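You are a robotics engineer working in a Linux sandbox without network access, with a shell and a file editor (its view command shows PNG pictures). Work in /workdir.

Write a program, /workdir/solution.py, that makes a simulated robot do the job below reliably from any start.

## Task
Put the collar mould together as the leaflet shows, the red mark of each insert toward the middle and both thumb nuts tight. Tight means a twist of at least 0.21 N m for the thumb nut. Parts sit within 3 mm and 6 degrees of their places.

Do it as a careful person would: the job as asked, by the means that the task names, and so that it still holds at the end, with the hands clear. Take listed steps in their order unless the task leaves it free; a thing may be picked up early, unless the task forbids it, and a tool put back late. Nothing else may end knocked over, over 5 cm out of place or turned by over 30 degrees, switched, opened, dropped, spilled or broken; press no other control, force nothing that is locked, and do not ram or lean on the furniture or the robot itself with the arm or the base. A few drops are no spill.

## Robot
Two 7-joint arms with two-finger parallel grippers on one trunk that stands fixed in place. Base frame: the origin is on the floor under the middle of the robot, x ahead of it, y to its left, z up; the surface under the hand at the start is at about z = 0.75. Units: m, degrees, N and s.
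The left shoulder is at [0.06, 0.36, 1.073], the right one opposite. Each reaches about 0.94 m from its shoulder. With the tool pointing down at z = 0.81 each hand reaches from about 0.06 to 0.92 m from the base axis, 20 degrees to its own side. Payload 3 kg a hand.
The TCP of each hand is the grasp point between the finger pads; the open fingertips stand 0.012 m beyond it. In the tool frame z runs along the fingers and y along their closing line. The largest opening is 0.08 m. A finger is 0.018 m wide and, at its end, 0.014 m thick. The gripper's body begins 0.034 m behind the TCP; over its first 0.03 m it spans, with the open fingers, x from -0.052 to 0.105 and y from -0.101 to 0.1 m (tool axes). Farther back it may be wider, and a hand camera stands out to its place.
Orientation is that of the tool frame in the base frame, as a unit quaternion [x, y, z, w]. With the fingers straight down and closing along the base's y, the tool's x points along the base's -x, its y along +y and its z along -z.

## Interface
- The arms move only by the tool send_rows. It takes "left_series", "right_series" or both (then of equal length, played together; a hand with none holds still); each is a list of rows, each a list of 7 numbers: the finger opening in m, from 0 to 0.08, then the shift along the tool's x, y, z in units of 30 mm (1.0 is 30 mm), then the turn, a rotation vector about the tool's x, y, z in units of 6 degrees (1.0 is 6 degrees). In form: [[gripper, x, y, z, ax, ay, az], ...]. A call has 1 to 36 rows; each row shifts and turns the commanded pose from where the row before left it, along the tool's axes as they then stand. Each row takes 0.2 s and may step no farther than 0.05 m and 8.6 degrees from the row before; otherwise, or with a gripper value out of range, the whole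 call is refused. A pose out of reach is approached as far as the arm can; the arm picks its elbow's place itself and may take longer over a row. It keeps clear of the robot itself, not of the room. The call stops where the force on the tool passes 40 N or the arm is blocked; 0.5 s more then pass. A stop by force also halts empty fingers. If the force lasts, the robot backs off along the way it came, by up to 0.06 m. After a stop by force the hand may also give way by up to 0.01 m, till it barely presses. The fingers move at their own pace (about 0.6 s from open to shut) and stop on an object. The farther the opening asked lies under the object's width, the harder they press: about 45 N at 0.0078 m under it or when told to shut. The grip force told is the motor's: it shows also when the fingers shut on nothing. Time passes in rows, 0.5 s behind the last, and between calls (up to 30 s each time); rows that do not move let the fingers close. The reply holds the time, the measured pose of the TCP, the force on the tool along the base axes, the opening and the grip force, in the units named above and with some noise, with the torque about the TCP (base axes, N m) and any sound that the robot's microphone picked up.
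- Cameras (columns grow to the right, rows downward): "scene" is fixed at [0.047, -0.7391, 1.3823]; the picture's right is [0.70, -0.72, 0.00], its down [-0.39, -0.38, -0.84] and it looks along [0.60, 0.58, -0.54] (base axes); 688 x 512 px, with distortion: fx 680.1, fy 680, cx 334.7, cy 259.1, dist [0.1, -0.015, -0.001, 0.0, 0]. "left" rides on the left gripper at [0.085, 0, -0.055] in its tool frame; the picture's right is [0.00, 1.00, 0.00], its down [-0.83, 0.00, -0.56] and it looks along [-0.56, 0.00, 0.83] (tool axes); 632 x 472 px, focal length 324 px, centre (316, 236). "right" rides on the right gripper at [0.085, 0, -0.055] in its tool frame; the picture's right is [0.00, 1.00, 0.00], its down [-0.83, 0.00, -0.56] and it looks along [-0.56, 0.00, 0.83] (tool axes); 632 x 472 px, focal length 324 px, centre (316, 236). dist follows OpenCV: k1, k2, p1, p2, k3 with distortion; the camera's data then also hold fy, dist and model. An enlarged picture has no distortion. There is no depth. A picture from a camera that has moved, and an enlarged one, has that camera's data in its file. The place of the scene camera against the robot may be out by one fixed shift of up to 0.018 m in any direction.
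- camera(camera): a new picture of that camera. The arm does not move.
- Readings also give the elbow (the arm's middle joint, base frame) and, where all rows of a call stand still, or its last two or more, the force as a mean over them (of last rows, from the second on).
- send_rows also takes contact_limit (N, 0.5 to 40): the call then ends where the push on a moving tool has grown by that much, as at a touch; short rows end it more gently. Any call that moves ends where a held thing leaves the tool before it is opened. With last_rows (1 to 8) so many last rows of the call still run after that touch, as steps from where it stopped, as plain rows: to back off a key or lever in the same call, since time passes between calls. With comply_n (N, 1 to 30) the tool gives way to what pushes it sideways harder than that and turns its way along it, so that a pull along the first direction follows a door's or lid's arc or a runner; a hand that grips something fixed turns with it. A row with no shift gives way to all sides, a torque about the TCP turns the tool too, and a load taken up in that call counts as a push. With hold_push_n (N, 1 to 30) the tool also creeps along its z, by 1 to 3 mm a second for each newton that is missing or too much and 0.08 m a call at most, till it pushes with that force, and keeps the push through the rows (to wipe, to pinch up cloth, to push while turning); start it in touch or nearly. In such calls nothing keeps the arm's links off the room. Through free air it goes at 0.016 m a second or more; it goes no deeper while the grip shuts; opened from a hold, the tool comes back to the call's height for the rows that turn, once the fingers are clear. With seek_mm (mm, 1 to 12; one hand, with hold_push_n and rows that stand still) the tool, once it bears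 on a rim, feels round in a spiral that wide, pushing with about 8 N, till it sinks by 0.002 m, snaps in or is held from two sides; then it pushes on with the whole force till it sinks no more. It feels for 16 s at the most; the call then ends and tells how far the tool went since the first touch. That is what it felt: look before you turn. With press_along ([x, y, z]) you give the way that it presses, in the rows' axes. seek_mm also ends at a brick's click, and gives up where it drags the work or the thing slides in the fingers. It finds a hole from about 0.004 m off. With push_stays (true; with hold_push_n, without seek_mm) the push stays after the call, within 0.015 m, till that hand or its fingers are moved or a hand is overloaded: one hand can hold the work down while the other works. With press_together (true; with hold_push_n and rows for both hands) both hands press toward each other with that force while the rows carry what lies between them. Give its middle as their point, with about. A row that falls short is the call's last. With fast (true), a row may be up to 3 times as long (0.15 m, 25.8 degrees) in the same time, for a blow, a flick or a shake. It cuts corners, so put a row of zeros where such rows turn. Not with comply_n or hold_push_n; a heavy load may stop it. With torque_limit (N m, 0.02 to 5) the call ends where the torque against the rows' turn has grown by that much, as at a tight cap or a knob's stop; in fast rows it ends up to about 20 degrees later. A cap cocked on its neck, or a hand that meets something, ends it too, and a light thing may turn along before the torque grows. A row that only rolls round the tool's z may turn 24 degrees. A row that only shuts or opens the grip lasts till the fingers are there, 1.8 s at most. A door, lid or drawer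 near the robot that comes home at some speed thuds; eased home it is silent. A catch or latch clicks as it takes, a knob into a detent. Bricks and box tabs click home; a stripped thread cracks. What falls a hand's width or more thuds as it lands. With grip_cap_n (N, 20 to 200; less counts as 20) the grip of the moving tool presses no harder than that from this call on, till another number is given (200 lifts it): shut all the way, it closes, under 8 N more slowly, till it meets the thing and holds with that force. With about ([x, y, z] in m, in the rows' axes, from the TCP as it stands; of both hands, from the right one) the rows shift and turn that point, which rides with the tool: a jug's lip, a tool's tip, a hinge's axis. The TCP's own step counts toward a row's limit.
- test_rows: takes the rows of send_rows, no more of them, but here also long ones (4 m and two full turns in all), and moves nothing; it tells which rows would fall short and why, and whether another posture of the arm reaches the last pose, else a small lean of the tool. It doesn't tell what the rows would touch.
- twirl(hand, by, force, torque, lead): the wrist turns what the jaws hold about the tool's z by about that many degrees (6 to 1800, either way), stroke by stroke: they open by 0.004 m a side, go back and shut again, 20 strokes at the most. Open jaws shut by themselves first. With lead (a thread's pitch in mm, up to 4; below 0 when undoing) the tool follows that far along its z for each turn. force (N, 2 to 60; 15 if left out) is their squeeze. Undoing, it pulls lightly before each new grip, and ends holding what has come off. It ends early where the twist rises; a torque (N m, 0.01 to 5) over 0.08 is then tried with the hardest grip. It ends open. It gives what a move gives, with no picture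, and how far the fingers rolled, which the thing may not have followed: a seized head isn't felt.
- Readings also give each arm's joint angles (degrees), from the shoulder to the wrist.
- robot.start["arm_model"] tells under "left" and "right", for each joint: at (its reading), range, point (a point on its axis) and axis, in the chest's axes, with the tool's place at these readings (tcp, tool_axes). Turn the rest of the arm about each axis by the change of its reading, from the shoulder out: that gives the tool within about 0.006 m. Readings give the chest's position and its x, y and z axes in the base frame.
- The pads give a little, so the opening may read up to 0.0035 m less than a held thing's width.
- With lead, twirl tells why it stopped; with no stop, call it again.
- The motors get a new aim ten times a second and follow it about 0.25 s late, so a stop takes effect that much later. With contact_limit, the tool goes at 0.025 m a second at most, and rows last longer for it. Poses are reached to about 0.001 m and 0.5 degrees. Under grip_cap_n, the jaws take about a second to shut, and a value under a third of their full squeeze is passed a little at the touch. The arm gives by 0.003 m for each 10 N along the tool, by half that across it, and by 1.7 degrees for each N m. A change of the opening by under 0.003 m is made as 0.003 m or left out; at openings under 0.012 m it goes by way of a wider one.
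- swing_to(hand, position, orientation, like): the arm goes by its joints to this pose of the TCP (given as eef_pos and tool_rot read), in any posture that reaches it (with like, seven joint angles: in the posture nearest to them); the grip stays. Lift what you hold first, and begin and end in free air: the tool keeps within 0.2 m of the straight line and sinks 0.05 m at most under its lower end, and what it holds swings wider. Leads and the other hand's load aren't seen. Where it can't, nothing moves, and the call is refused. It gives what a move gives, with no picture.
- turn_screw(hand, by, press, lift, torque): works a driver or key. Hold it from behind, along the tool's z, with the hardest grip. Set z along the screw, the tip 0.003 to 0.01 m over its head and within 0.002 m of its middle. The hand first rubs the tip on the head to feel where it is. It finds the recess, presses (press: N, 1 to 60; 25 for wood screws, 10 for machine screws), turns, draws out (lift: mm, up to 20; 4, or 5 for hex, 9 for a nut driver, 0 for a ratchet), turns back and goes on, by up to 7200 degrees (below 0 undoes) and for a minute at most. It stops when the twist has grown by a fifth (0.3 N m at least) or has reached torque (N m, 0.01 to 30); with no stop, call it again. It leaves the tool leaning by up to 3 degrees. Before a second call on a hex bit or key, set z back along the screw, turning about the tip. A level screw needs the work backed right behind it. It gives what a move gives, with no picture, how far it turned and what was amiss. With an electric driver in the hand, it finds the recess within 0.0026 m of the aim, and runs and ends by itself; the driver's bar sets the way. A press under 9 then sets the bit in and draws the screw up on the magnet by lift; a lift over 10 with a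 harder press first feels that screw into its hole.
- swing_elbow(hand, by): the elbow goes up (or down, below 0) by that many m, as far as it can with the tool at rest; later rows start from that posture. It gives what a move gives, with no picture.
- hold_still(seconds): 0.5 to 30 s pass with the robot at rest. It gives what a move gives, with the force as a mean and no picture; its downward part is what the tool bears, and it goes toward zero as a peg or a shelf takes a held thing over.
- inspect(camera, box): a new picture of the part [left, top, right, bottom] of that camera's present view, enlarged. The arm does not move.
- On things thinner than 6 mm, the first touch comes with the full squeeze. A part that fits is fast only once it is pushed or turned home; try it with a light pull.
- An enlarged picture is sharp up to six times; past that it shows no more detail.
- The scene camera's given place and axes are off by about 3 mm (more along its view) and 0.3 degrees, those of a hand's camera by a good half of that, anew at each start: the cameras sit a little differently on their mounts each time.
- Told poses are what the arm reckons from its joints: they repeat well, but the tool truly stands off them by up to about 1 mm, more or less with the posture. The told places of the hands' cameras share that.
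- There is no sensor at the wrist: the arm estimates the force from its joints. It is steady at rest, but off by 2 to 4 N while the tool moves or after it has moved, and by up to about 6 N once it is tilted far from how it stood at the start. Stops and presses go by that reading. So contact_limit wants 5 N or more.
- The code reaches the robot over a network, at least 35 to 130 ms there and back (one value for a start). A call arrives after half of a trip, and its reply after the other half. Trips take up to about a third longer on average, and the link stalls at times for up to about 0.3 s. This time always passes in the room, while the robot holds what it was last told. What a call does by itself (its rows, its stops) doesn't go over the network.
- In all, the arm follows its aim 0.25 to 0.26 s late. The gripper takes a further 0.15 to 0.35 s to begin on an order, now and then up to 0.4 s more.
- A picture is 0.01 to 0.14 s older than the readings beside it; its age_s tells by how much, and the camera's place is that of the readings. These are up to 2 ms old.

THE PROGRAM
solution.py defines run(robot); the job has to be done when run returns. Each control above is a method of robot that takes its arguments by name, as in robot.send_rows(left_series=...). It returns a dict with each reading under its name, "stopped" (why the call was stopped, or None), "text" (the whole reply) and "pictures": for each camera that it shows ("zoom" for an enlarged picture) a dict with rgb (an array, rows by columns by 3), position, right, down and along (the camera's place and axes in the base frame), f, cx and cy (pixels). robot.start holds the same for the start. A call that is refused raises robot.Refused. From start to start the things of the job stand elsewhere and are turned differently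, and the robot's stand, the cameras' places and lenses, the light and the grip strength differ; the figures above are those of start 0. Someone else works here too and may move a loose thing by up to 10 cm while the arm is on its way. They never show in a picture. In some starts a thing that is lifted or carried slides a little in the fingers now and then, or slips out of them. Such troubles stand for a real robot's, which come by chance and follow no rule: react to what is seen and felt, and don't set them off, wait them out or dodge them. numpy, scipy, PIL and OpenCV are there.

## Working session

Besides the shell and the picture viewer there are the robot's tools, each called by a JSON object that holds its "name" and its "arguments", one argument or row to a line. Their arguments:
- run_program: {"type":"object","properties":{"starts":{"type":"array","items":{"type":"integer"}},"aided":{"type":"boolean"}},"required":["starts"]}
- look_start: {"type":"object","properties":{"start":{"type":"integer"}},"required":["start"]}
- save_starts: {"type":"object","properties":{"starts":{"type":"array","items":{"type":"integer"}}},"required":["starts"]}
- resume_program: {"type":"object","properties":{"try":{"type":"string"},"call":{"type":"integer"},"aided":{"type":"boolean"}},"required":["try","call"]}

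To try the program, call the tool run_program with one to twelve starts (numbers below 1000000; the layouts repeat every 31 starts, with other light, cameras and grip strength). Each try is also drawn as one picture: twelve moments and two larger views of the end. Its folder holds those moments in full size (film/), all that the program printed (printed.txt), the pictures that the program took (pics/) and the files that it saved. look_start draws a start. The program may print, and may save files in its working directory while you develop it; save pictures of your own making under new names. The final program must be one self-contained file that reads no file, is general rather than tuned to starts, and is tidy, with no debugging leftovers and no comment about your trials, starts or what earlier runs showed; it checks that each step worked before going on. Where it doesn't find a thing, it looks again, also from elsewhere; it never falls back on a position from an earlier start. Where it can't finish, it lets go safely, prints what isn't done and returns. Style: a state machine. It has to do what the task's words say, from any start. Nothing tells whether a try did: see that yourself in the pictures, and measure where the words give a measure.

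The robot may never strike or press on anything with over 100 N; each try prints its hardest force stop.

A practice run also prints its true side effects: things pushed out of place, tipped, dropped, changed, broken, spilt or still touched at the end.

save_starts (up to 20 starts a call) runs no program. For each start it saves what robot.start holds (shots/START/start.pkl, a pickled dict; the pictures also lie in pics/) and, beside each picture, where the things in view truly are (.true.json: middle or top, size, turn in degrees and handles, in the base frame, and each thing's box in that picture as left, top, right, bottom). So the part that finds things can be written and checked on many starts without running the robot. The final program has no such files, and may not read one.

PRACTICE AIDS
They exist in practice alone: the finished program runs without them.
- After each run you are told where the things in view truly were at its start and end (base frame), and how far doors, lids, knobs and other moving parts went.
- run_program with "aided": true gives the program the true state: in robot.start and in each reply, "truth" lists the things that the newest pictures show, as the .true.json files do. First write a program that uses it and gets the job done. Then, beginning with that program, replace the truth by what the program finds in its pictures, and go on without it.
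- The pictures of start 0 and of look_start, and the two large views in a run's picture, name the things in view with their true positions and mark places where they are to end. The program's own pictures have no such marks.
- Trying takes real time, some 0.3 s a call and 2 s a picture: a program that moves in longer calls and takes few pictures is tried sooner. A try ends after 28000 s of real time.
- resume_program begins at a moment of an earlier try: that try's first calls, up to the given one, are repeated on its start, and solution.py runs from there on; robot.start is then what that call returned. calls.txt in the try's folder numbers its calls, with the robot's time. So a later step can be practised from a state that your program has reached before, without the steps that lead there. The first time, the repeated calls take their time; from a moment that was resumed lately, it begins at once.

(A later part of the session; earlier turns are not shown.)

```bash
cd /workdir; cat src/d_view.py src/e_search.py
```

```text
# ---------------------------------------------------------------- pictures

def sample(image, pixels):
    """Reads an image between its pixels; zero beyond its border."""
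    flat = np.clip(np.nan_to_num(pixels, nan=-9), -9, 9999).astype(np.float32).reshape(-1, 2)
    count = len(flat)
    flat = np.vstack([flat, np.zeros((1000 - count % 1000, 2), np.float32)]).reshape(-1, 1000, 2)
    values = cv2.remap(image, flat, None, cv2.INTER_LINEAR).reshape(-1, *image.shape[2:])
    return values[:count].reshape(*pixels.shape[:-1], *image.shape[2:])


class View:
    """A picture from a hand camera, with what the hand hides of it."""

    def __init__(self, picture, tool, opening, mount=None):
        self.rgb = np.asarray(picture["rgb"])[..., :3].astype(np.float32)
        self.size = np.array(self.rgb.shape[1::-1])
        self.focal = picture["f"]
        self.middle = np.array([picture["cx"], picture["cy"]]) - 0.5
        self.tool, self.opening = tool, opening
        self.cover = Shape().add(fingers(opening), tool, edges=False)
        axes = Rotation.from_matrix(np.column_stack([picture["right"], picture["down"], picture["along"]]))
        told = frame(np.array(picture["position"]) * 1000 - TABLE_ORIGIN, axes.as_matrix())
        self.remount(inverse(tool) @ told if mount is None else mount)
        tone = cv2.GaussianBlur(np.log(self.rgb + 20), (0, 0), 0.9)
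        self.slope_u = cv2.Sobel(tone, -1, 1, 0, scale=1 / 8)
        self.slope_v = cv2.Sobel(tone, -1, 0, 1, scale=1 / 8)
        self.grain = max(0.002, float(np.median(np.linalg.norm(self.slope_u[::4, ::4], axis=2))))

    def remount(self, mount):
        self.mount = mount
        self.camera = self.tool @ mount
        self.eye = self.camera[:3, 3]

    def tints(self):
        """For each tint, the pixels that have it, judged against the colour of the table."""
        tone = np.log(cv2.GaussianBlur(self.rgb, (0, 0), 0.8) + 6)
        low, high = np.percentile(tone[..., 1], (55, 90))
        tone -= np.median(tone[(tone[..., 1] >= low) & (tone[..., 1] <= high)], 0)
        light, red, blue = tone[..., 1], tone[..., 0] - tone[..., 1], tone[..., 2] - tone[..., 1]
        grey = (np.abs(red) < 0.3) & (np.abs(blue) < 0.3)
        return {"brass": (blue < -0.38) & (red < -0.65 * blue), "blue": blue - red > 0.45, "steel": grey,
                "copper": (red > 0.22) & (red > -0.65 * blue) & (blue < -0.08), "black": grey & (light < -0.75)}

    def project(self, points):
        local = (points - self.eye) @ self.camera[:3, :3]
        depth = np.where(local[..., 2:] > 5, local[..., 2:], np.nan)
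        return np.nan_to_num(self.middle + self.focal * local[..., :2] / depth, nan=-1e4)

    def on_level(self, pixels, z):
        """Where the rays through these pixels meet the level z."""
        flat = (np.asarray(pixels, float) - self.middle) / self.focal
        rays = np.concatenate([flat, np.ones_like(flat[..., :1])], -1) @ self.camera[:3, :3].T
        return self.eye + rays * (z - self.eye[2]) / np.minimum(rays[..., 2:], -1e-3)

    def inside(self, pixels, margin=3):
        return np.all((pixels > margin) & (pixels < self.size - 1 - margin), -1)

    def pixel_size(self, point):
        return np.linalg.norm(point - self.eye) / self.focal

    def mask(self, shape, pose=np.eye(4), grown=0):
        """The pixels that a shape covers."""
        image = np.zeros(self.rgb.shape[:2], np.uint8)
        for corners, _ in shape.solids:
            pixels = self.project(apply(pose, corners))
            pixels = pixels[pixels[:, 0] > -1e4]
            if len(pixels) > 2:
                cv2.fillConvexPoly(image, cv2.convexHull(np.clip(pixels, -9e3, 9e3).astype(np.int32)), 1)
        return cv2.dilate(image, np.ones((2 * grown + 1, 2 * grown + 1), np.uint8)) > 0

    def edges(self, shape, pose, covered=True):
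        """The shape's visible edge points in the world, with their pixels and picture normals."""
        points, tangents = shape.seen_from(apply(inverse(pose), self.eye))
        points, tangents = apply(pose, points), tangents @ pose[:3, :3].T
        pixels = self.project(points)
        keep = self.inside(pixels)
        if covered:
            keep[keep] = ~self.cover.hides(points[keep], self.eye, 1.0)
        points, pixels = points[keep], pixels[keep]
        along = unit(self.project(points + 0.2 * tangents[keep]) - pixels)
        return points, pixels, along[:, ::-1] * [-1, 1]

    def edginess(self, pixels, normals):
        """How clearly an edge with that normal passes through each pixel (0 to 1), and its strength."""
        du, dv = sample(self.slope_u, pixels), sample(self.slope_v, pixels)
        nu, nv = normals[..., :1], normals[..., 1:]
        across = ((du * nu + dv * nv) ** 2).sum(-1)
        along = ((du * nv - dv * nu) ** 2).sum(-1)
        clear = np.maximum(across - 3 * along, 0) / (across + along + (3.5 * self.grain) ** 2)
        return clear, np.sqrt(across)

    def nearest_edges(self, pixels, normals, reach):
        """For each pixel, the offset along its normal to the likeliest edge, and how clear that is."""
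        steps = np.arange(-np.ceil(reach) - 1, np.ceil(reach) + 1.1, 0.5)
        clear, strength = self.edginess(pixels[:, None] + steps[:, None] * normals[:, None], normals[:, None])
        before, here, after = strength[:, :-2], strength[:, 1:-1], strength[:, 2:]
        merit = clear[:, 1:-1] * here ** 0.3 * ((here >= before) & (here > after))
        best = np.argmax(merit * np.exp(-(steps[1:-1] / reach) ** 2), 1)
        rows = np.arange(len(pixels))
        before, here, after = before[rows, best], here[rows, best], after[rows, best]
        fine = 0.25 * (before - after) / np.minimum(before - 2 * here + after, -1e-9)
        return steps[best + 1] + np.clip(fine, -0.25, 0.25), clear[rows, best + 1] * (merit[rows, best] > 0)


def fit(views, shape, pose, leeway, reach=2.0, axes=np.eye(3), covered=True):
    """Lays a shape's edges on those of the pictures.

    leeway tells how far the pose may shift along and turn about the axes. Returns the pose and
    the share of the visible edges that were found.
    """
    leeway = np.array(leeway, float) + 1e-6
    change, start, found = np.zeros(6), pose, []
    for share in (1.0, 1.0, 0.7, 0.5, 0.35, 0.25, 0.2, 0.2):
        system, side, found = np.diag(1 / leeway ** 2), -change / leeway ** 2, []
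        for view in views:
            points, pixels, normals = view.edges(shape, pose, covered)
            if len(points) < 6:
                continue
            size = view.pixel_size(points.mean(0))
            window = max(1.5, share * reach / size, 0.6 / size)
            offsets, clear = view.nearest_edges(pixels, normals, window)
            slope = np.stack([((view.project(points + 0.1 * axis) - pixels) * normals).sum(1) * 10
                              for axis in np.eye(3)], 1)
            jacobian = np.hstack([slope @ axes, np.radians(np.cross(points - pose[:3, 3], slope)) @ axes])
            weight = clear / (1 + (offsets / (0.5 * window)) ** 2) ** 2 / (4 * max(1.0, 0.4 / size) ** 2)
            system += jacobian.T @ (jacobian * weight[:, None])
            side += jacobian.T @ (weight * offsets)
            found.append((clear > 0.3) & (np.abs(offsets) < max(1.0, 0.7 / size)))
        change += np.linalg.solve(system, side)
        pose = frame(start[:3, 3] + axes @ change[:3], turn(axes @ change[3:]) @ start[:3, :3])
    found = np.concatenate(found) if found else np.zeros(0)
    return pose, float(found.sum() / max(len(found), 30))


def shifted_best(view, shape, poses, shifts, covered=True, sharp=False):
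    """The best of many shifts of these poses, by the edges that each one meets; if sharp, shading does not count."""
    best, best_merit = poses[0], -1.0
    for pose in poses:
        points, _, normals = view.edges(shape, pose, covered)
        if len(points) < 6:
            continue
        every = max(1, len(points) // 150)
        pixels, normals = view.project(points[::every] + shifts[:, None]), normals[::every]
        merit, strength = view.edginess(pixels, normals)
        if sharp:
            step = 0.6 * normals / view.pixel_size(points[0])
            beside = np.minimum(view.edginess(pixels + step, normals)[1], view.edginess(pixels - step, normals)[1])
            merit *= np.clip(1 - beside / (strength + 1e-9), 0, 1)
        merit = merit.mean(1)
        if merit.max() > best_merit:
            best, best_merit = at(*shifts[merit.argmax()]) @ pose, merit.max()
    return best


def turned(pose, vectors):
    """A pose turned about its origin by each of these rotation vectors."""
    return [frame(pose[:3, 3], turn(vector) @ pose[:3, :3]) for vector in vectors]


def grid(extent, step):
    line = np.arange(-int(extent / step), int(extent / step) + 1) * step
    return np.array([(x, y, 0.0) for x in line for y in line])


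def find_mount(views):
    """The camera's true pose in the tool's frame, from where the open fingers show in its pictures."""
    mounts = []
    for view in views:
        shape = Shape().add(fingers(view.opening), at(*-view.mount[:3, 3]))
        shape.solids = []
        told = view.tool @ at(*view.mount[:3, 3])
        sight = unit(view.tool[:3, 3] - view.eye)
        shifts = np.vstack([grid(7, 0.6) @ view.camera[:3, :3].T + depth * sight for depth in range(-10, 11)])
        pose = shifted_best(view, shape, [told], shifts, covered=False)
        pose, found = fit([view], shape, pose, (3, 3, 3, 0.15, 0.15, 0.15), 1.5, view.tool[:3, :3], covered=False)
        if found > 0.55:
            mounts.append(at(*view.mount[:3, 3]) @ inverse(pose) @ view.camera)
    if not mounts:
        return None
    rotation = Rotation.from_matrix([mount[:3, :3] for mount in mounts]).mean().as_matrix()
    return frame(np.median([mount[:3, 3] for mount in mounts], 0), rotation)


def toward_mark(views, pose):
    """An insert's pose, turned so that its x points to the red mark, and how plain that mark is."""
    patch = np.array([(radius, y, 25.7) for radius in (19.5, 21, 22.5) for y in (-1, 0, 1)])
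    redness = np.zeros(6)
    for corner in range(6):
        points, tones = apply(pose @ at(yaw=60 * corner), patch), []
        for view in views:
            pixels = view.project(points)
            seen = view.inside(pixels) & ~view.cover.hides(points, view.eye, 1.0)
            tones += list(np.log(sample(view.rgb, pixels[seen]) + 6) @ [1, -1, 0])
        redness[corner] = np.percentile(tones, 70) if tones else np.nan
    redness = np.nan_to_num(redness, nan=np.nanmin(np.append(redness, 1)))
    second, first = np.argsort(redness)[-2:]
    return pose @ at(yaw=60 * first), redness[first] - redness[second]


# ---------------------------------------------------------------- finding things

def cells_between(low, high, size):
    xs, ys = (np.arange(a, b, size) for a, b in zip(low, high))
    return np.stack(np.meshgrid(xs, ys, [0.0], indexing="ij"), -1)[:, :, 0]


CELL = 2.5
CORNER = np.array([150.0, -700.0])
CELLS = cells_between(CORNER, (1100, 700), CELL)


class Search:
    """Looks for things, cell by cell, in pictures taken from high above the table."""

    def __init__(self, views, cells=CELLS):
        self.views, self.cells = views, cells
        self.cell = span(cells[0, 0], cells[0, 1])
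        self.tints = [view.tints() for view in views]
        self.free = [~view.mask(view.cover, grown=5) for view in views]
        self.things = []

    def peaks(self, values, count, apart):
        """The highest cells of a map, with their values."""
        values = values.copy()
        for _ in range(count):
            cell = np.unravel_index(values.argmax(), values.shape)
            yield cell, values[cell]
            values[np.linalg.norm(self.cells - self.cells[cell], axis=2) < max(20, apart)] = 0

    def note(self, thing):
        self.things.append(thing)
        for view, free, tints in zip(self.views, self.free, self.tints):
            covered = view.mask(thing.shape, thing.pose, grown=2)
            free &= ~(covered & ~tints["black"] if thing.kind is BLOCK else covered)

    def chart(self, kind, levels):
        """These levels from above: the direction of their edges in two layers, and the kind's tint in a third."""
        total, seen = 0.0, 0.0
        for (view, tints, free), z in itertools.product(zip(self.views, self.tints, self.free), levels):
            pixels = view.project(self.cells + UP * z)
            layers = sample(np.dstack([view.rgb, tints[kind.tint]]).astype(np.float32), pixels)
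            valid = sample(free.astype(np.float32), pixels) > 0.9
            tone = np.log(layers[..., :3] + 20)
            dx, dy = cv2.Sobel(tone, -1, 0, 1, scale=1 / 8), cv2.Sobel(tone, -1, 1, 0, scale=1 / 8)
            energy = (dx * dx + dy * dy).sum(2) + 0.04 ** 2
            edges = np.dstack([(dx * dx - dy * dy).sum(2), (2 * dx * dy).sum(2)]) / energy[..., None]
            edges *= cv2.erode(valid.astype(np.float32), np.ones((3, 3)))[..., None]
            total, seen = total + np.dstack([edges, (layers[..., 3] - 0.5) * valid]), seen + valid
        return (total / np.maximum(seen, len(levels))[..., None]).astype(np.float32)

    def likeness(self, kind):
        """For each cell, how well the kind's top face matches there, and at which yaw."""
        radius = np.linalg.norm(kind.face, axis=1).max()
        small = radius < 10
        half = int(radius / self.cell) + (6 if small else 2)
        levels = (5, 20, 36) if kind is GUIDE_PIN else (kind.top,)
        chart = np.pad(self.chart(kind, levels), ((half, half), (half, half), (0, 0)))
        on_top = np.abs(kind.shape.points[:, 2] - kind.top) < 0.5
        yaws = [0] if small or not kind.period else np.arange(0, kind.period, 500 / (half * self.cell))
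        maps = []
        for yaw in yaws:
            pattern = np.zeros((2 * half + 1, 2 * half + 1, 3), np.float32)
            face = np.zeros(pattern.shape[:2], np.uint8)
            outline = apply(at(yaw=yaw), lifted(kind.face, 0))[:, 1::-1] / self.cell + half
            cv2.fillConvexPoly(face, np.round(outline).astype(np.int32), 1)
            if small:
                around = 1 - cv2.dilate(face, np.ones((7, 7), np.uint8))
                pattern[..., 2] = face / face.sum() - around / around.sum()
            else:
                pattern[..., 2] = face / face.sum() * (0.1 if kind.tint == "steel" else 0.6)
                cells = np.round(apply(at(yaw=yaw), kind.shape.points[on_top]) / self.cell).astype(int) + half
                x, y, _ = apply(at(yaw=yaw), kind.shape.tangents[on_top]).T
                normals = np.column_stack([y * y - x * x, -2 * x * y, 0 * x])
                np.add.at(pattern, (cells[:, 0], cells[:, 1]), normals / len(x))
            maps.append(cv2.matchTemplate(chart, pattern, cv2.TM_CCORR))
        return np.max(maps, 0), np.array(yaws)[np.argmax(maps, 0)]

    def tinted(self, kind, pose):
        """The share of the top face that has the kind's tint."""
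        points = apply(pose, lifted(np.vstack([kind.face * share for share in (0.6, 0.75, 0.9)]), kind.top))
        hits = [sample(np.dstack([tints[kind.tint] & free, free]).astype(np.float32), view.project(points))
                for view, tints, free in zip(self.views, self.tints, self.free)]
        tinted, seen = np.vstack(hits).sum(0)
        return tinted / max(seen, len(points) / 2)

    def settle(self, kind, shape, guess):
        """Fits a shape near a guess. Returns the pose and the share of its edges found."""
        shape = among(shape, guess, self.things)
        view = max(self.views, key=lambda v: len(v.edges(shape, guess)[0]) / v.pixel_size(guess[:3, 3]))
        if kind is LEAFLET:
            guesses = [guess @ at(*PRINTED_BUSH, 0, yaw) @ at(*np.negative(PRINTED_BUSH)) for yaw in range(-24, 25, 3)]
            guess = max(guesses, key=lambda pose: view.edginess(*view.edges(shape, pose)[1:])[0].sum())
        pose = shifted_best(view, shape, turned(guess, small_turns(kind, 1)), grid(2 if kind is CORE_PIN else 5, 1))
        pose, share = fit(self.views, shape, pose, resting(kind), 3)
        pose = at(*pose[:2, 3], guess[2, 3], yaw_of(pose))
        return toward_mark(self.views, pose)[0] if kind is INSERT else pose, share

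    def guesses(self, kind, count):
        if kind is CORE_PIN:
            for block, side, x in itertools.product(of_kind(self.things, BLOCK), (-1, 1), CORE_HOLES):
                yield block.pose @ at(side * x, 0, 4), 0.5
            return
        likeness, yaws = self.likeness(kind)
        offset = at(yaw=-90) @ at(*np.negative(PRINTED_BUSH)) if kind is LEAFLET else np.eye(4)
        for cell, value in self.peaks(likeness, count + (6 if kind is LEAFLET else 3), np.ptp(kind.face[:, 1])):
            if value > 0.3:
                yield at(*self.cells[cell], yaws[cell]) @ offset, value

    def leads(self, kind, floor, where):
        """Points among these cells at which a part may lie anyhow on that floor, each with its likeness."""
        level = floor + min(kind.width / 2, kind.top * 0.7)

        def matching(face, period):
            outline = replace(kind, shape=Shape().loop(face, level, 1), face=face, top=level, period=period)
            return self.likeness(outline)[0]

        if kind in PINS:
            short, endless = (matching(rectangle(length, kind.width - 5), 180) for length in (38, 100))
            likeness = 1.5 * (short - endless)
        else:
            likeness = matching(kind.face, 180) if kind is PLATE else matching(ring(0.47 * kind.width), 0)
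        peaks = self.peaks(likeness * where, 4, kind.width)
        return [(value, self.cells[cell] + UP * level) for cell, value in peaks if value > 0.15]

    def find(self, kind, count, shape, earlier=(), phantoms=()):
        """Finds up to that many upright things of a kind, trying their earlier poses too."""
        found = []
        for guess, likeness in [*self.guesses(kind, count), *((pose, 0.5) for pose in earlier)] if count else ():
            if kind is BASE and earlier and guess[:3, 0] @ earlier[0][:3, 0] < 0:
                guess = guess @ at(yaw=180)
            pose, share = self.settle(kind, shape, guess)
            if any(span(phantom.place, pose[:3, 3]) < 6 for phantom in of_kind(phantoms, kind)):
                continue
            if share > kind.doubt and (kind in (LEAFLET, CORE_PIN) or self.tinted(kind, pose) > 0.6):
                found.append((share + likeness, Thing(kind, pose, shape)))
        for _, thing in sorted(found, key=lambda entry: -entry[0]):
            same = of_kind(self.things, kind)
            if len(same) < count and all(span(thing.place, other.place) > kind.width for other in same):
                self.note(thing)


def resting(kind):
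    """How far a fit may shift and turn a thing that stands on the table."""
    return 2, 2, 0.6, 0.1, 0.1, 3 if kind.period else 0


def small_turns(kind, count):
    """Turns about the vertical that move a thing's rim by a few millimetres each."""
    step = 150 / np.linalg.norm(kind.face, axis=1).max()
    return [UP * step * k for k in range(-count, count + 1)] if kind.period and kind is not LEAFLET else [UP * 0]


def leads(views, things, room, kind, lost_at):
    """The likeliest points for a part that no longer stands upright on the table, the best first."""
    cells = cells_between(room[0] - 60, room[1] + 60, 1.25)
    heights = Relief(things).height(cells, 1)
    table, tops = Search(views, cells), Search(views, cells)
    for thing in things:
        table.note(thing)
    found = table.leads(kind, 0, True)
    for floor in FLOORS[1:]:
        where = np.abs(heights - floor) < 1.5
        found += tops.leads(kind, floor, where) if where.any() else []
    found.sort(key=lambda lead: -lead[0] - 0.25 * np.exp(-span(lead[1], lost_at) / 120))
    return [point for _, point in found[:8]]


def locate(views, thing, others):
    """The pose of an upright thing that is about where it was, and the share of its edges found."""
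    shape = among(thing.shape, thing.pose, others)
    pose = shifted_best(views[0], shape, turned(thing.pose, small_turns(thing.kind, 2)), grid(7, 0.7))
    return fit(views, shape, pose, resting(thing.kind), 2)


def locate_resting(views, kind, rest, places, others):
    """The pose of a part that rests like this at one of these places, and the share of its edges found."""
    if 0 < tilt_of(rest) < 179:
        yaws = np.arange(0, 180, 5) if kind in PINS else np.arange(0, 360, 9)
    else:
        yaws = np.arange(0, kind.period or 1, 4)
    middle = places.mean(0)
    pose = shifted_best(views[0], kind.shape, [at(*middle, yaw) @ rest for yaw in yaws], places - middle)
    shape = among(kind.shape, pose, others)
    if kind in PINS and tilt_of(rest):
        x, y, _ = apply(pose, kind.middle)
        poses = [at(x, y, 0, yaw_of(pose) + yaw) @ rest for yaw in np.arange(-7.5, 8, 1.5)]
        pose = shifted_best(views[-1], kind.shape, poses, grid(6, 0.3), sharp=True)
        return fit(views, shape, pose, (1, 1, 0.5, 1, 1, 2), 0.8)
    pose, _ = fit(views, shape, pose, (2, 2, 0.8, 3, 3, 5), 2)
    return fit(views, shape, pose, (2, 2, 0.8, 3, 3, 5), 2)


def locate_part(views, kind, point, others, believed=None):
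    """The pose of a part that stands as believed or rests in any other way near a point; None if there is none."""
    view, options = views[0], []
    if believed and not believed.toppled:
        pose, share = locate(views, believed, others)
        if share > 0.72:
            return pose
        options.append((pose, share, 0.5))
    relief = Relief(others)
    for floor, tilt in itertools.product(FLOORS, kind.tilts):
        rest = at(z=floor) @ at_rest(kind, tilt)
        places = view.on_level(view.project(point), apply(rest, kind.middle)[2]) * [1, 1, 0] + grid(12, 1)
        places = places[np.abs(relief.height(places, 0) - floor) < 1.5]
        if len(places):
            options.append((*locate_resting(views, kind, rest, places, others), 0.47 if tilt else 0.65))
    tinted = view.tints()[kind.tint]
    stray = tinted & ~np.any([view.mask(other.shape, other.pose, 1) for other in others], 0) & (kind.tint != "steel")
    best, best_merit = None, 0.0
    for pose, share, needed in options:
        own = view.mask(kind.shape, pose)
        overlap = (own & tinted).sum() / max(1, (own | (stray & view.mask(kind.shape, pose, 14))).sum())
        merit = share + overlap / 2 + 0.04 * (tilt_of(pose) < 25)
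        taken = any(span(other.middle, apply(pose, kind.middle)) < 8 for other in of_kind(others, kind))
        if share > needed and overlap > 0.5 and merit > best_merit and not taken:
            best, best_merit = pose, merit
    return best


def locate_held(views, kind, hold):
    """The pose, in the tool's frame, of a thing between the fingers, or None if it cannot be made out."""
    tool = views[0].tool
    axes, leeway = tool[:3, :3], np.array([2, 0.4, 1, 0.7, 3, 1.0 if kind.period else 0])
    best, best_share = fit(views, kind.shape, tool @ hold, leeway, 3, axes)
    if best_share < 0.7:
        shifts = grid(16, 1)[:, [0, 2, 1]] @ axes.T
        turns = [axes[:, 1] * angle for angle in range(-30, 31, 2 if kind is PLATE else 5)]
        turns += small_turns(kind, 4) if kind is INSERT else []
        pose = shifted_best(views[-1], kind.shape, turned(tool @ hold, turns), shifts)
        for _ in range(3):
            pose, share = fit(views, kind.shape, pose, leeway * (3, 1, 6, 1, 2, 3), 2, axes)
        if share > best_share + 0.06:
            best, best_share = pose, share
    return inverse(tool) @ best if best_share > 0.7 * kind.doubt + 0.05 else None
```

```bash
cd /workdir; cat src/f_room.py src/g_plan.py
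```

```text
# ---------------------------------------------------------------- reach and clearance

SHOULDERS = {"left": np.array([60.0, 360.0, 323.0]), "right": np.array([60.0, -360.0, 323.0])}
FINGERTIP = 12.0
PITCHES = np.array([0, 10, -10, 20, -20, 29, -29, 37, -37, -44])


def tool_at(position, yaw=0.0, pitch=0.0):
    """A tool pose with the fingers down; a pitch above 0 points them away from the camera's side."""
    return frame(position, turn(UP * yaw) @ turn([0, -pitch, 0]) @ np.diag([-1.0, 1.0, -1.0]))


def wrist_middle(side, positions):
    """The tool's yaw at these positions when the last joint is in the middle of its range."""
    out = positions - SHOULDERS[side]
    return np.degrees(np.arctan2(out[..., 1], out[..., 0])) + (-45 if side == "left" else 45)


def strain(side, tools):
    """How near each tool pose is to the arm's limits: 0 at ease, infinite beyond them."""
    positions, axes = tools[..., :3, 3], tools[..., :3, 2]
    cost = 0.0
    for lift in (0, 50):
        out = positions + UP * lift - 207 * axes - SHOULDERS[side]
        along = (out * axes).sum(-1)
        stretch = np.hypot(np.sqrt((out * out).sum(-1) - along ** 2) - 88, along)
        cost += np.where((stretch > 711) | (stretch < 275), np.inf, (np.maximum(np.abs(stretch - 500) - 170, 0) / 32) ** 2)
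    yaws = np.degrees(np.arctan2(-tools[..., 0, 1], tools[..., 1, 1]))
    twist = np.abs(wrap(yaws - wrist_middle(side, positions)))
    return cost + np.where(twist > 155, np.inf, np.maximum(twist - 115, 0) / 30 + twist / 1000)


@lru_cache(None)
def hand_outline(opening):
    """Points on the fingers and points on the gripper's body, in the tool's frame."""
    rows = ((0, FINGERTIP), (7, FINGERTIP), (14, FINGERTIP), (14, 0), (21, -14), (28, -26))
    tips = [(x, side * (opening / 2 + y), z) for x in (-9, 0, 9) for side in (-1, 1) for y, z in rows]
    body = [(x * share, y, z) for x, z in ((24, -35), (32, -70), (32, -102)) for share in (-1, 0, 1)
            for y in np.linspace(-102, 102, 13)]
    body += [(-52, y, -46) for y in range(-60, 61, 15)]
    camera = [(x, y, z) for x, z in ((45, -65), (62, -50), (78, -34), (95, -38), (106, -55)) for y in (-18, 0, 18)]
    wrist = [(x, y, z) for x, y in ring(52, sides=12) for z in (-120, -180, -250)]
    return np.array(tips), np.array(body + camera + wrist, float)


class Relief:
    """The height of the things on the table, cell by cell, widened by several margins."""

    def __init__(self, things):
        height = np.zeros(CELLS.shape[:2], np.float32)
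        for thing in things:
            for corners, planes in thing.shape.solids:
                cells = np.round((apply(thing.pose, corners)[:, 1::-1] - CORNER[::-1]) / CELL).astype(np.int32)
                under = cv2.fillConvexPoly(np.zeros(height.shape, np.uint8), cv2.convexHull(cells), 1) > 0
                roofs = planes @ inverse(thing.pose)
                roofs = roofs[roofs[:, 2] > 0.1]
                tops = (-(CELLS[under] @ roofs[:, :3].T + roofs[:, 3]) / roofs[:, 2]).min(1)
                height[under] = np.maximum(height[under], tops)
        self.maps = {cells: cv2.dilate(height, cv2.getStructuringElement(cv2.MORPH_ELLIPSE, (2 * cells + 1,) * 2))
                     for cells in (0, 1, 3, 8)}

    def height(self, points, margin):
        cells = np.clip(np.round((points[..., :2] - CORNER) / CELL).astype(int), 0, np.array(CELLS.shape[:2]) - 1)
        return self.maps[margin][cells[..., 0], cells[..., 1]]

    def lift(self, tools, points, margin):
        """How far each tool pose has to rise for these points of the tool to be clear."""
        points = np.einsum("nij,kj->nki", tools[:, :3, :3], points) + tools[:, None, :3, 3]
        return (self.height(points, margin) - points[..., 2]).max(1)

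    def crowding(self, tools, opening, margin=1):
        """How near the open hand comes to things at each pose: 0 if clear, infinite if it touches."""
        tips, body = hand_outline(round(opening))
        touches = (self.lift(tools, tips, margin) > 0.5) | (self.lift(tools, body, 3) > -1)
        return np.where(touches, np.inf, 0.5 * (self.lift(tools, tips, 3) > 0.5) + (self.lift(tools, body, 8) > -6))

    def headroom(self, tools, opening, load):
        """How far each tool pose has to rise for the hand and the points of its load to travel freely."""
        tips, body = hand_outline(round(opening))
        low = np.vstack([tips, load])
        over_pins = PIN_HEIGHT - (tools[:, 2, :3] @ low.T).min(1) - tools[:, 2, 3]
        return np.max([self.lift(tools, low, 8), self.lift(tools, body, 3), over_pins], 0) + 12


# ---------------------------------------------------------------- planning

GYRATION = 110.0        # radius at which the table's friction acts on the base
STEEPEST = 52.0         # pitch of the tool
PIN_DROP = 7.0          # by which a pin that is held aslant is left to slide into its hole
SPINS = np.array([at(yaw=yaw) for yaw in range(0, 360, 15)])


@dataclass
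class Leg:
    """One carry: a hand takes a thing that lies at start and brings it to a goal."""
    cost: float
    side: str
    thing: Thing
    start: np.ndarray
    grasp: np.ndarray
    goal: np.ndarray
    width: float
    seat: Seat = None
    back: bool = False      # the thing only returns to where it was taken


@dataclass
class Pull:
    """A move of the base, which is too heavy to lift: where on its axis it is held, and the poses that it passes."""
    handle: float
    way: np.ndarray


def best_first(legs):
    return sorted((leg for leg in legs if np.isfinite(leg.cost)), key=lambda leg: leg.cost)


def opening_for(kind, width):
    return width + {PLATE: 19, INSERT: 16}.get(kind, 12)


def relay_cost(kind):
    return {CORE_PIN: 14, PLATE: 9, GUIDE_PIN: 5}.get(kind, 3.5)


@lru_cache(None)
def grasps(kind):
    """Tool poses in the frame of an upright thing, by yaw and by pitch, and what each one costs."""
    yaws = np.arange(0, 360, {PLATE: 180, BASE: 90}.get(kind, 15))
    pitches = PITCHES[:{PLATE: 5, BASE: 7}.get(kind)]
    tools = []
    for yaw, pitch in itertools.product(yaws, pitches):
        short = heading(yaw) * np.sign(pitch) * kind.width / 4 * (abs(pitch) > 35)
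        raised = min(abs(pitch) / 8, 3) if kind in (PLATE, BASE) else 0
        tools.append(tool_at(UP * (kind.hold - 2 + raised) - short, yaw, pitch) @ at(z=-2))
    skew = np.abs(wrap(yaws, 60)) / 8 * (kind is INSERT)
    return np.reshape(tools, (len(yaws), len(pitches), 4, 4)), skew[:, None] + np.abs(pitches) / 16


def overhang(tool, direction):
    """How far the fingertips reach from the grasp point against a direction."""
    return 9 * abs(tool[:3, 0] @ direction) - FINGERTIP * (tool[:3, 2] @ direction)


def off_the_floor(kind, pose, tool):
    """A tool pose, raised till the fingertips are just above the floor on which a part lies."""
    floor = apply(pose, kind.shape.corners())[:, 2].min()
    return at(z=max(0, floor + 1 + overhang(tool, UP) - tool[2, 3])) @ tool


def slanting_grasps(kind, pose):
    """Tool poses that take a toppled part across its axis so that it can be turned upright."""
    capsized, axis = tilt_of(pose) > 155, pose[:3, 2]
    yaws = bearing(pose) + np.arange(0, 360, 60 if capsized else 180)
    for yaw, pitch in itertools.product(yaws, (-50, 27) if capsized else (-50, -44, -37, -29, -20, 10, 20, 29, 40)):
        tool = tool_at(pose[:3, 3], yaw, pitch)
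        along = kind.top if capsized else kind.sunk + 1 + overhang(tool, axis)
        yield off_the_floor(kind, pose, at(*along * axis) @ tool)


def shifting_grasps(kind, pose):
    """Tool poses that take a toppled part from above, also where it lies against something, and what each costs."""
    for quarter, pitch, aside in itertools.product(range(4), (0, 12, -12, 29), (0, 7, -7)):
        yaw = bearing(pose) + 90 * quarter
        tool = tool_at(apply(pose, kind.middle) + aside * heading(yaw), yaw, pitch)
        yield off_the_floor(kind, pose, tool), quarter % 2 + abs(pitch) / 16 + abs(aside) / 7


def width_at(kind, hold):
    """The width of a part between the fingers; hold is the tool's pose in the part's frame."""
    return np.ptp(kind.shape.corners() @ hold[:3, 1])


@lru_cache(None)
def rim_of(kind):
    """Points on the outline of a thing, at its foot and at its top."""
    outline = kind.face if kind.period else ring(kind.width / 2, sides=8)
    outline = rectangle(426, 195) + [0, 97] if kind is LEAFLET else outline
    return Shape().loop(outline, 0, 16).loop(outline, kind.top, 16).points


class Planner:
    """Chooses hands, grasps and places among the things as they are known now."""

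    def __init__(self, things, room, shunned=()):
        self.things, self.room, self.shunned = things, room, shunned
        self.base = of_kind(things, BASE)[0]

    def without(self, thing):
        return Relief([other for other in self.things if other is not thing])

    def standing(self, side, tools, costs, opening, relief, margin=1):
        """These costs, and on top what it costs this hand to stand at each tool pose."""
        costs = costs + strain(side, tools)
        for tool in (tool for hand, tool in self.shunned if hand == side):
            near = np.linalg.norm(tools[..., :3, 3] - tool[:3, 3], axis=-1) < 20
            costs += 6 * near * (np.linalg.norm(tools[..., :3, :3] - tool[:3, :3], axis=(-1, -2)) < 0.42)
        reached = np.isfinite(costs)
        costs[reached] += relief.crowding(tools[reached], opening, margin)
        return costs

    def grasp_costs(self, side, kind, pose, relief, seated=False):
        """What it costs this hand to stand at each grasp of an upright thing at that pose."""
        tools, costs = grasps(kind)
        if seated and kind is INSERT:
            costs = np.where(np.arange(len(costs))[:, None] % 12, np.inf, costs)
        return self.standing(side, pose @ tools, costs, opening_for(kind, kind.width), relief)

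    def legs(self, thing, start, goal, relief, seat=None):
        """All single carries from an upright pose to a goal. Only an insert's mark fixes the goal's yaw."""
        kind, legs = thing.kind, []
        for side in SHOULDERS:
            here = self.grasp_costs(side, kind, start, relief)
            if not np.isfinite(here).any():
                continue
            there = self.grasp_costs(side, kind, goal, relief, seat is not None)
            count = len(here)
            for shift in (0,) if kind in (INSERT, BASE) else range(count):
                spun = goal @ at(yaw=shift * 360 / count)
                costs = here + np.roll(there, -shift, 0) + abs(wrap(yaw_of(spun) - yaw_of(start))) / 400
                best = np.unravel_index(costs.argmin(), costs.shape)
                legs.append(Leg(costs[best], side, thing, start, start @ grasps(kind)[0][best], spun, kind.width, seat))
        return best_first(legs)

    def spots(self, thing, relief, toward, avoid=None):
        """Free places on the table for a thing, those on its way first."""
        (near, right), (far, left) = self.room
        places = np.array([(x, y, 0.0) for x in np.arange(near, far, 15) for y in np.arange(right, left, 20)])
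        detour = np.linalg.norm(places - thing.place, axis=1) + 1.2 * np.linalg.norm(places - toward, axis=1)
        places, poses = places[np.argsort(detour)], []
        for yaw in {INSERT: range(0, 360, 45), PLATE: range(0, 180, 30)}.get(thing.kind, (0,)):
            points = places[:, None] + apply(at(yaw=yaw), np.vstack([rim_of(thing.kind), rim_of(thing.kind) / 3]))
            free = ((points[..., :2] >= self.room[0]) & (points[..., :2] <= self.room[1])).all((1, 2))
            for heights in (relief, avoid or relief):
                free &= heights.height(points, 8).max(1) == 0
            poses += [(index, yaw) for index in np.flatnonzero(free)]
        return [at(*places[index], yaw) for index, yaw in sorted(poses)]

    def relay(self, thing, seat, base_pose, future, avoid=None):
        """Carries to a free place from which one more carry takes the thing to its seat."""
        relief, target, legs = self.without(thing), base_pose @ seat.offset, []
        if not any(np.isfinite(self.grasp_costs(side, thing.kind, thing.pose, relief)).any() for side in SHOULDERS):
            return legs
        for spot in self.spots(thing, relief, target[:3, 3], avoid):
            onward = self.legs(thing, spot, target, future, seat)[:1]
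            for leg in self.legs(thing, thing.pose, spot, relief)[:1] if onward else ():
                leg.cost += onward[0].cost + relay_cost(thing.kind) + len(legs) / 60
                legs.append(leg)
            if len(legs) >= 60:
                break
        return legs

    def goals_for(self, thing, hold, seat, spots):
        """Where a toppled part can go from a slanting grasp: groups of poses, each with its fee and its seat."""
        kind, capsized, groups = thing.kind, tilt_of(thing.pose) > 155, []
        if not capsized and kind is not INSERT:
            groups.append((self.base.pose @ seat.offset @ at(z=PIN_DROP * (kind in PINS)) @ SPINS, 0, seat))
        for lean in (-103, 103) if capsized else {0, kind.lean, -kind.lean}:
            rest = at(z=2 * capsized) @ grounded(kind, turn(hold[:3, 1] * lean))
            groups.append((spots @ rest, relay_cost(kind) + abs(lean) / 20, None))
        return [group for group in groups if tilt_of(group[0][0] @ hold) > 180 - STEEPEST]

    def righting(self, thing, seat):
        """The carries that bring a toppled part to its seat, onto its foot or to where it can be turned upright."""
        kind, relief = thing.kind, self.without(thing)
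        spots = self.spots(thing, relief, (self.base.pose @ seat.offset)[:3, 3])
        spots = (np.array(spots[::len(spots) // 50 + 1])[:, None] @ SPINS[::2]).reshape(-1, 4, 4)
        rests = spots @ grounded(kind, thing.pose[:3, :3])
        legs, afterwards = [], np.full(len(rests), np.inf)
        for start in (thing.pose, thing.pose @ END_FOR_END) if kind in PINS else (thing.pose,):
            for grasp, side in itertools.product(slanting_grasps(kind, start), SHOULDERS):
                hold = inverse(start) @ grasp
                width = width_at(kind, hold)
                opening, onward = opening_for(kind, width), np.inf
                here = self.standing(side, grasp[None], 0, opening, relief)[0]
                for goals, fee, goal_seat in self.goals_for(thing, hold, seat, spots):
                    there = self.standing(side, goals @ hold, fee + np.linspace(0, 1, len(goals)), opening, relief)
                    legs.append(Leg(here + there.min(), side, thing, start, grasp, goals[there.argmin()], width, goal_seat))
                    onward = min(onward, there.min())
                tools = rests @ inverse(thing.pose) @ grasp
                afterwards = np.minimum(afterwards, self.standing(side, tools, onward, opening + 16, relief))
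        for (grasp, cost), side in itertools.product(shifting_grasps(kind, thing.pose), SHOULDERS):
            hold = inverse(thing.pose) @ grasp
            width = width_at(kind, hold)
            here = self.standing(side, grasp[None], cost + 5, opening_for(kind, width), relief, 0)[0]
            there = self.standing(side, rests @ hold, here + afterwards, opening_for(kind, width), relief)
            legs.append(Leg(there.min(), side, thing, thing.pose, grasp, rests[there.argmin()], width))
        return legs

    def toward_seat(self, seat):
        """The carries that bring a part to this seat or nearer to it, the best first."""
        legs = []
        for thing in of_kind(self.things, seat.kind):
            if thing.toppled:
                legs += self.righting(thing, seat)
                continue
            relief = self.without(thing)
            direct = self.legs(thing, thing.pose, self.base.pose @ seat.offset, relief, seat)
            easy = direct and direct[0].cost < 4
            legs += direct + ([] if easy else self.relay(thing, seat, self.base.pose, relief))
        return best_first(legs)

    def pulls(self, handle):
        """For many straight pulls at a handle on its axis, the poses that the base passes as it trails behind."""
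        start, shares, ways = self.base.pose @ at(handle), np.linspace(0, 1, 7), []
        for shift in grid(210, 15):
            lag = wrap(yaw_of(start) + 180 * (handle < 0) - np.degrees(np.arctan2(shift[1], shift[0])))
            fading = np.exp(-shares * np.linalg.norm(shift) * abs(handle) / (STUD ** 2 + GYRATION ** 2))
            turns = 2 * np.degrees(np.arctan(np.tan(np.radians(lag / 2)) * fading)) - lag
            if not handle or abs(lag) < 110:
                ways.append([at(*share * shift) @ start @ at(yaw=yaw) @ at(-handle) for share, yaw in zip(shares, turns)])
        return np.array(ways)

    def blocking(self, ways):
        """The other things and, for each way of the base, which of them stand in it."""
        others = [thing for thing in self.things if thing is not self.base]
        ways = np.linalg.inv(ways)
        blocked = np.zeros((len(ways), len(others)), bool)
        for column, thing in enumerate(others):
            points = apply(thing.pose, rim_of(thing.kind))
            local = ways[..., :2, :3] @ points.T + ways[..., :2, 3:]
            gaps = (np.abs(local) - [[120], [48]]).max(-2).min(-1)
            blocked[:, column] = gaps.min(1) < np.minimum(11, gaps[:, 0] - 1)
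        return others, blocked

    def filling(self, kind, seats, goals):
        """What it costs to fill these seats of one kind, for each pose of the base."""
        tools, costs = (table[:, :5] for table in grasps(kind))
        alone, parts = Relief([self.base]), of_kind(self.things, kind)
        seats = seats[:len(parts)]
        picks = np.array([[self.grasp_costs(side, kind, part.pose, self.without(part)) for side in SHOULDERS] for part in parts])
        table = np.zeros((len(seats), len(parts), len(goals)))
        for row, seat in enumerate(seats):
            there = (self.base.pose @ seat.offset @ tools).reshape(-1, 4, 4)
            crowding = alone.crowding(there, opening_for(kind, kind.width))
            own = costs + crowding.reshape(costs.shape)
            if kind is INSERT:
                own[np.arange(len(own)) % 12 > 0] = np.inf
            places = np.stack([own + strain(side, goals[:, None, None] @ (seat.offset @ tools)) for side in SHOULDERS], 1)
            for column, pick in enumerate(picks):
                paired = pick[..., :5] + (places if kind is INSERT else places.min(2, keepdims=True))
                relayed = min(pick.min(), 20) + places.min((1, 2, 3)) + relay_cost(kind)
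                table[row, column] = np.minimum(np.minimum(paired.min((1, 2, 3)), relayed), 60)
            if kind is NUT:
                table[row] += np.minimum(2 * places[..., 0].min((1, 2)), 60)
        orders = itertools.permutations(range(len(parts)), len(seats))
        return np.min([table[np.arange(len(seats)), list(order)].sum(0) for order in orders], 0)

    def base_costs(self, seats, handle, ways):
        """What each pull costs, together with the work that it leaves the hands."""
        goals = ways[:, -1]
        tools, costs = grasps(BASE)
        ends = ways[:, [0, -1], None, None] @ (at(handle) @ tools)
        costs = np.min([(costs + strain(side, ends).sum(1)).min((1, 2)) for side in SHOULDERS], 0)
        distance = np.linalg.norm((goals - self.base.pose) @ [handle, 0, 0, 1], axis=1)
        costs = np.where(distance > 1, costs / 2 + distance / 80 + 2 + (handle != 0), 0)
        others, blocked = self.blocking(ways)
        fees = [relay_cost(thing.kind) if thing.kind in (INSERT, NUT, BUSH, GUIDE_PIN) and not thing.toppled else np.inf
                for thing in others]
        costs += np.where(blocked, fees, 0).sum(1)
        corners = goals[:, :2, :3] @ lifted(BASE.face, 0).T + goals[:, :2, 3:]
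        costs[((corners < self.room[0, :, None] - 3) | (corners > self.room[1, :, None] + 3)).any((1, 2))] = np.inf
        free = np.isfinite(costs)
        for kind in {seat.kind for seat in seats} & {thing.kind for thing in others} if free.any() else ():
            costs[free] += self.filling(kind, [seat for seat in seats if seat.kind is kind], goals[free])
        for leaflet, seat in itertools.product(of_kind(self.things, LEAFLET), seats):
            x, y, _ = apply(inverse(leaflet.pose), (goals @ seat.offset)[:, :3, 3]).T
            gap = np.hypot(np.maximum(np.abs(x) - 213, 0), np.maximum(-y, 0))
            costs += np.where(gap < 54, 30, np.maximum(70 - gap, 0) / 40)
        return costs

    def best_pull(self, seats):
        """The pull that brings the base to where the hands can fill these seats; None if it stands well."""
        options = []
        for handle in (0, -STUD, STUD):
            ways = self.pulls(handle)
            costs = self.base_costs(seats, handle, ways)
            options.append((costs.min(), Pull(handle, ways[costs.argmin()])))
        cost, pull = min(options, key=lambda option: option[0])
        return pull if np.isfinite(cost) and not np.allclose(pull.way[0], pull.way[-1]) else None

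    def toward_pull(self, pull, seats):
        """The carries that clear the base's way or, once that is clear, the pull itself."""
        others, blocked = self.blocking(pull.way[None])
        goal = pull.way[-1]
        if not blocked.any():
            handle = at(pull.handle)
            legs = self.legs(self.base, self.base.pose @ handle, goal @ handle, self.without(self.base))
            return [replace(leg, start=self.base.pose, goal=goal) for leg in legs]
        thing = others[blocked[0].argmax()]
        way = [Thing(BASE, pose, self.base.shape) for pose in pull.way]
        future = Relief([other for other in others if other is not thing] + way[-1:])
        return best_first(leg for seat in of_kind(seats, thing.kind) if not thing.toppled
                          for leg in self.relay(thing, seat, goal, future, Relief(way)))
```

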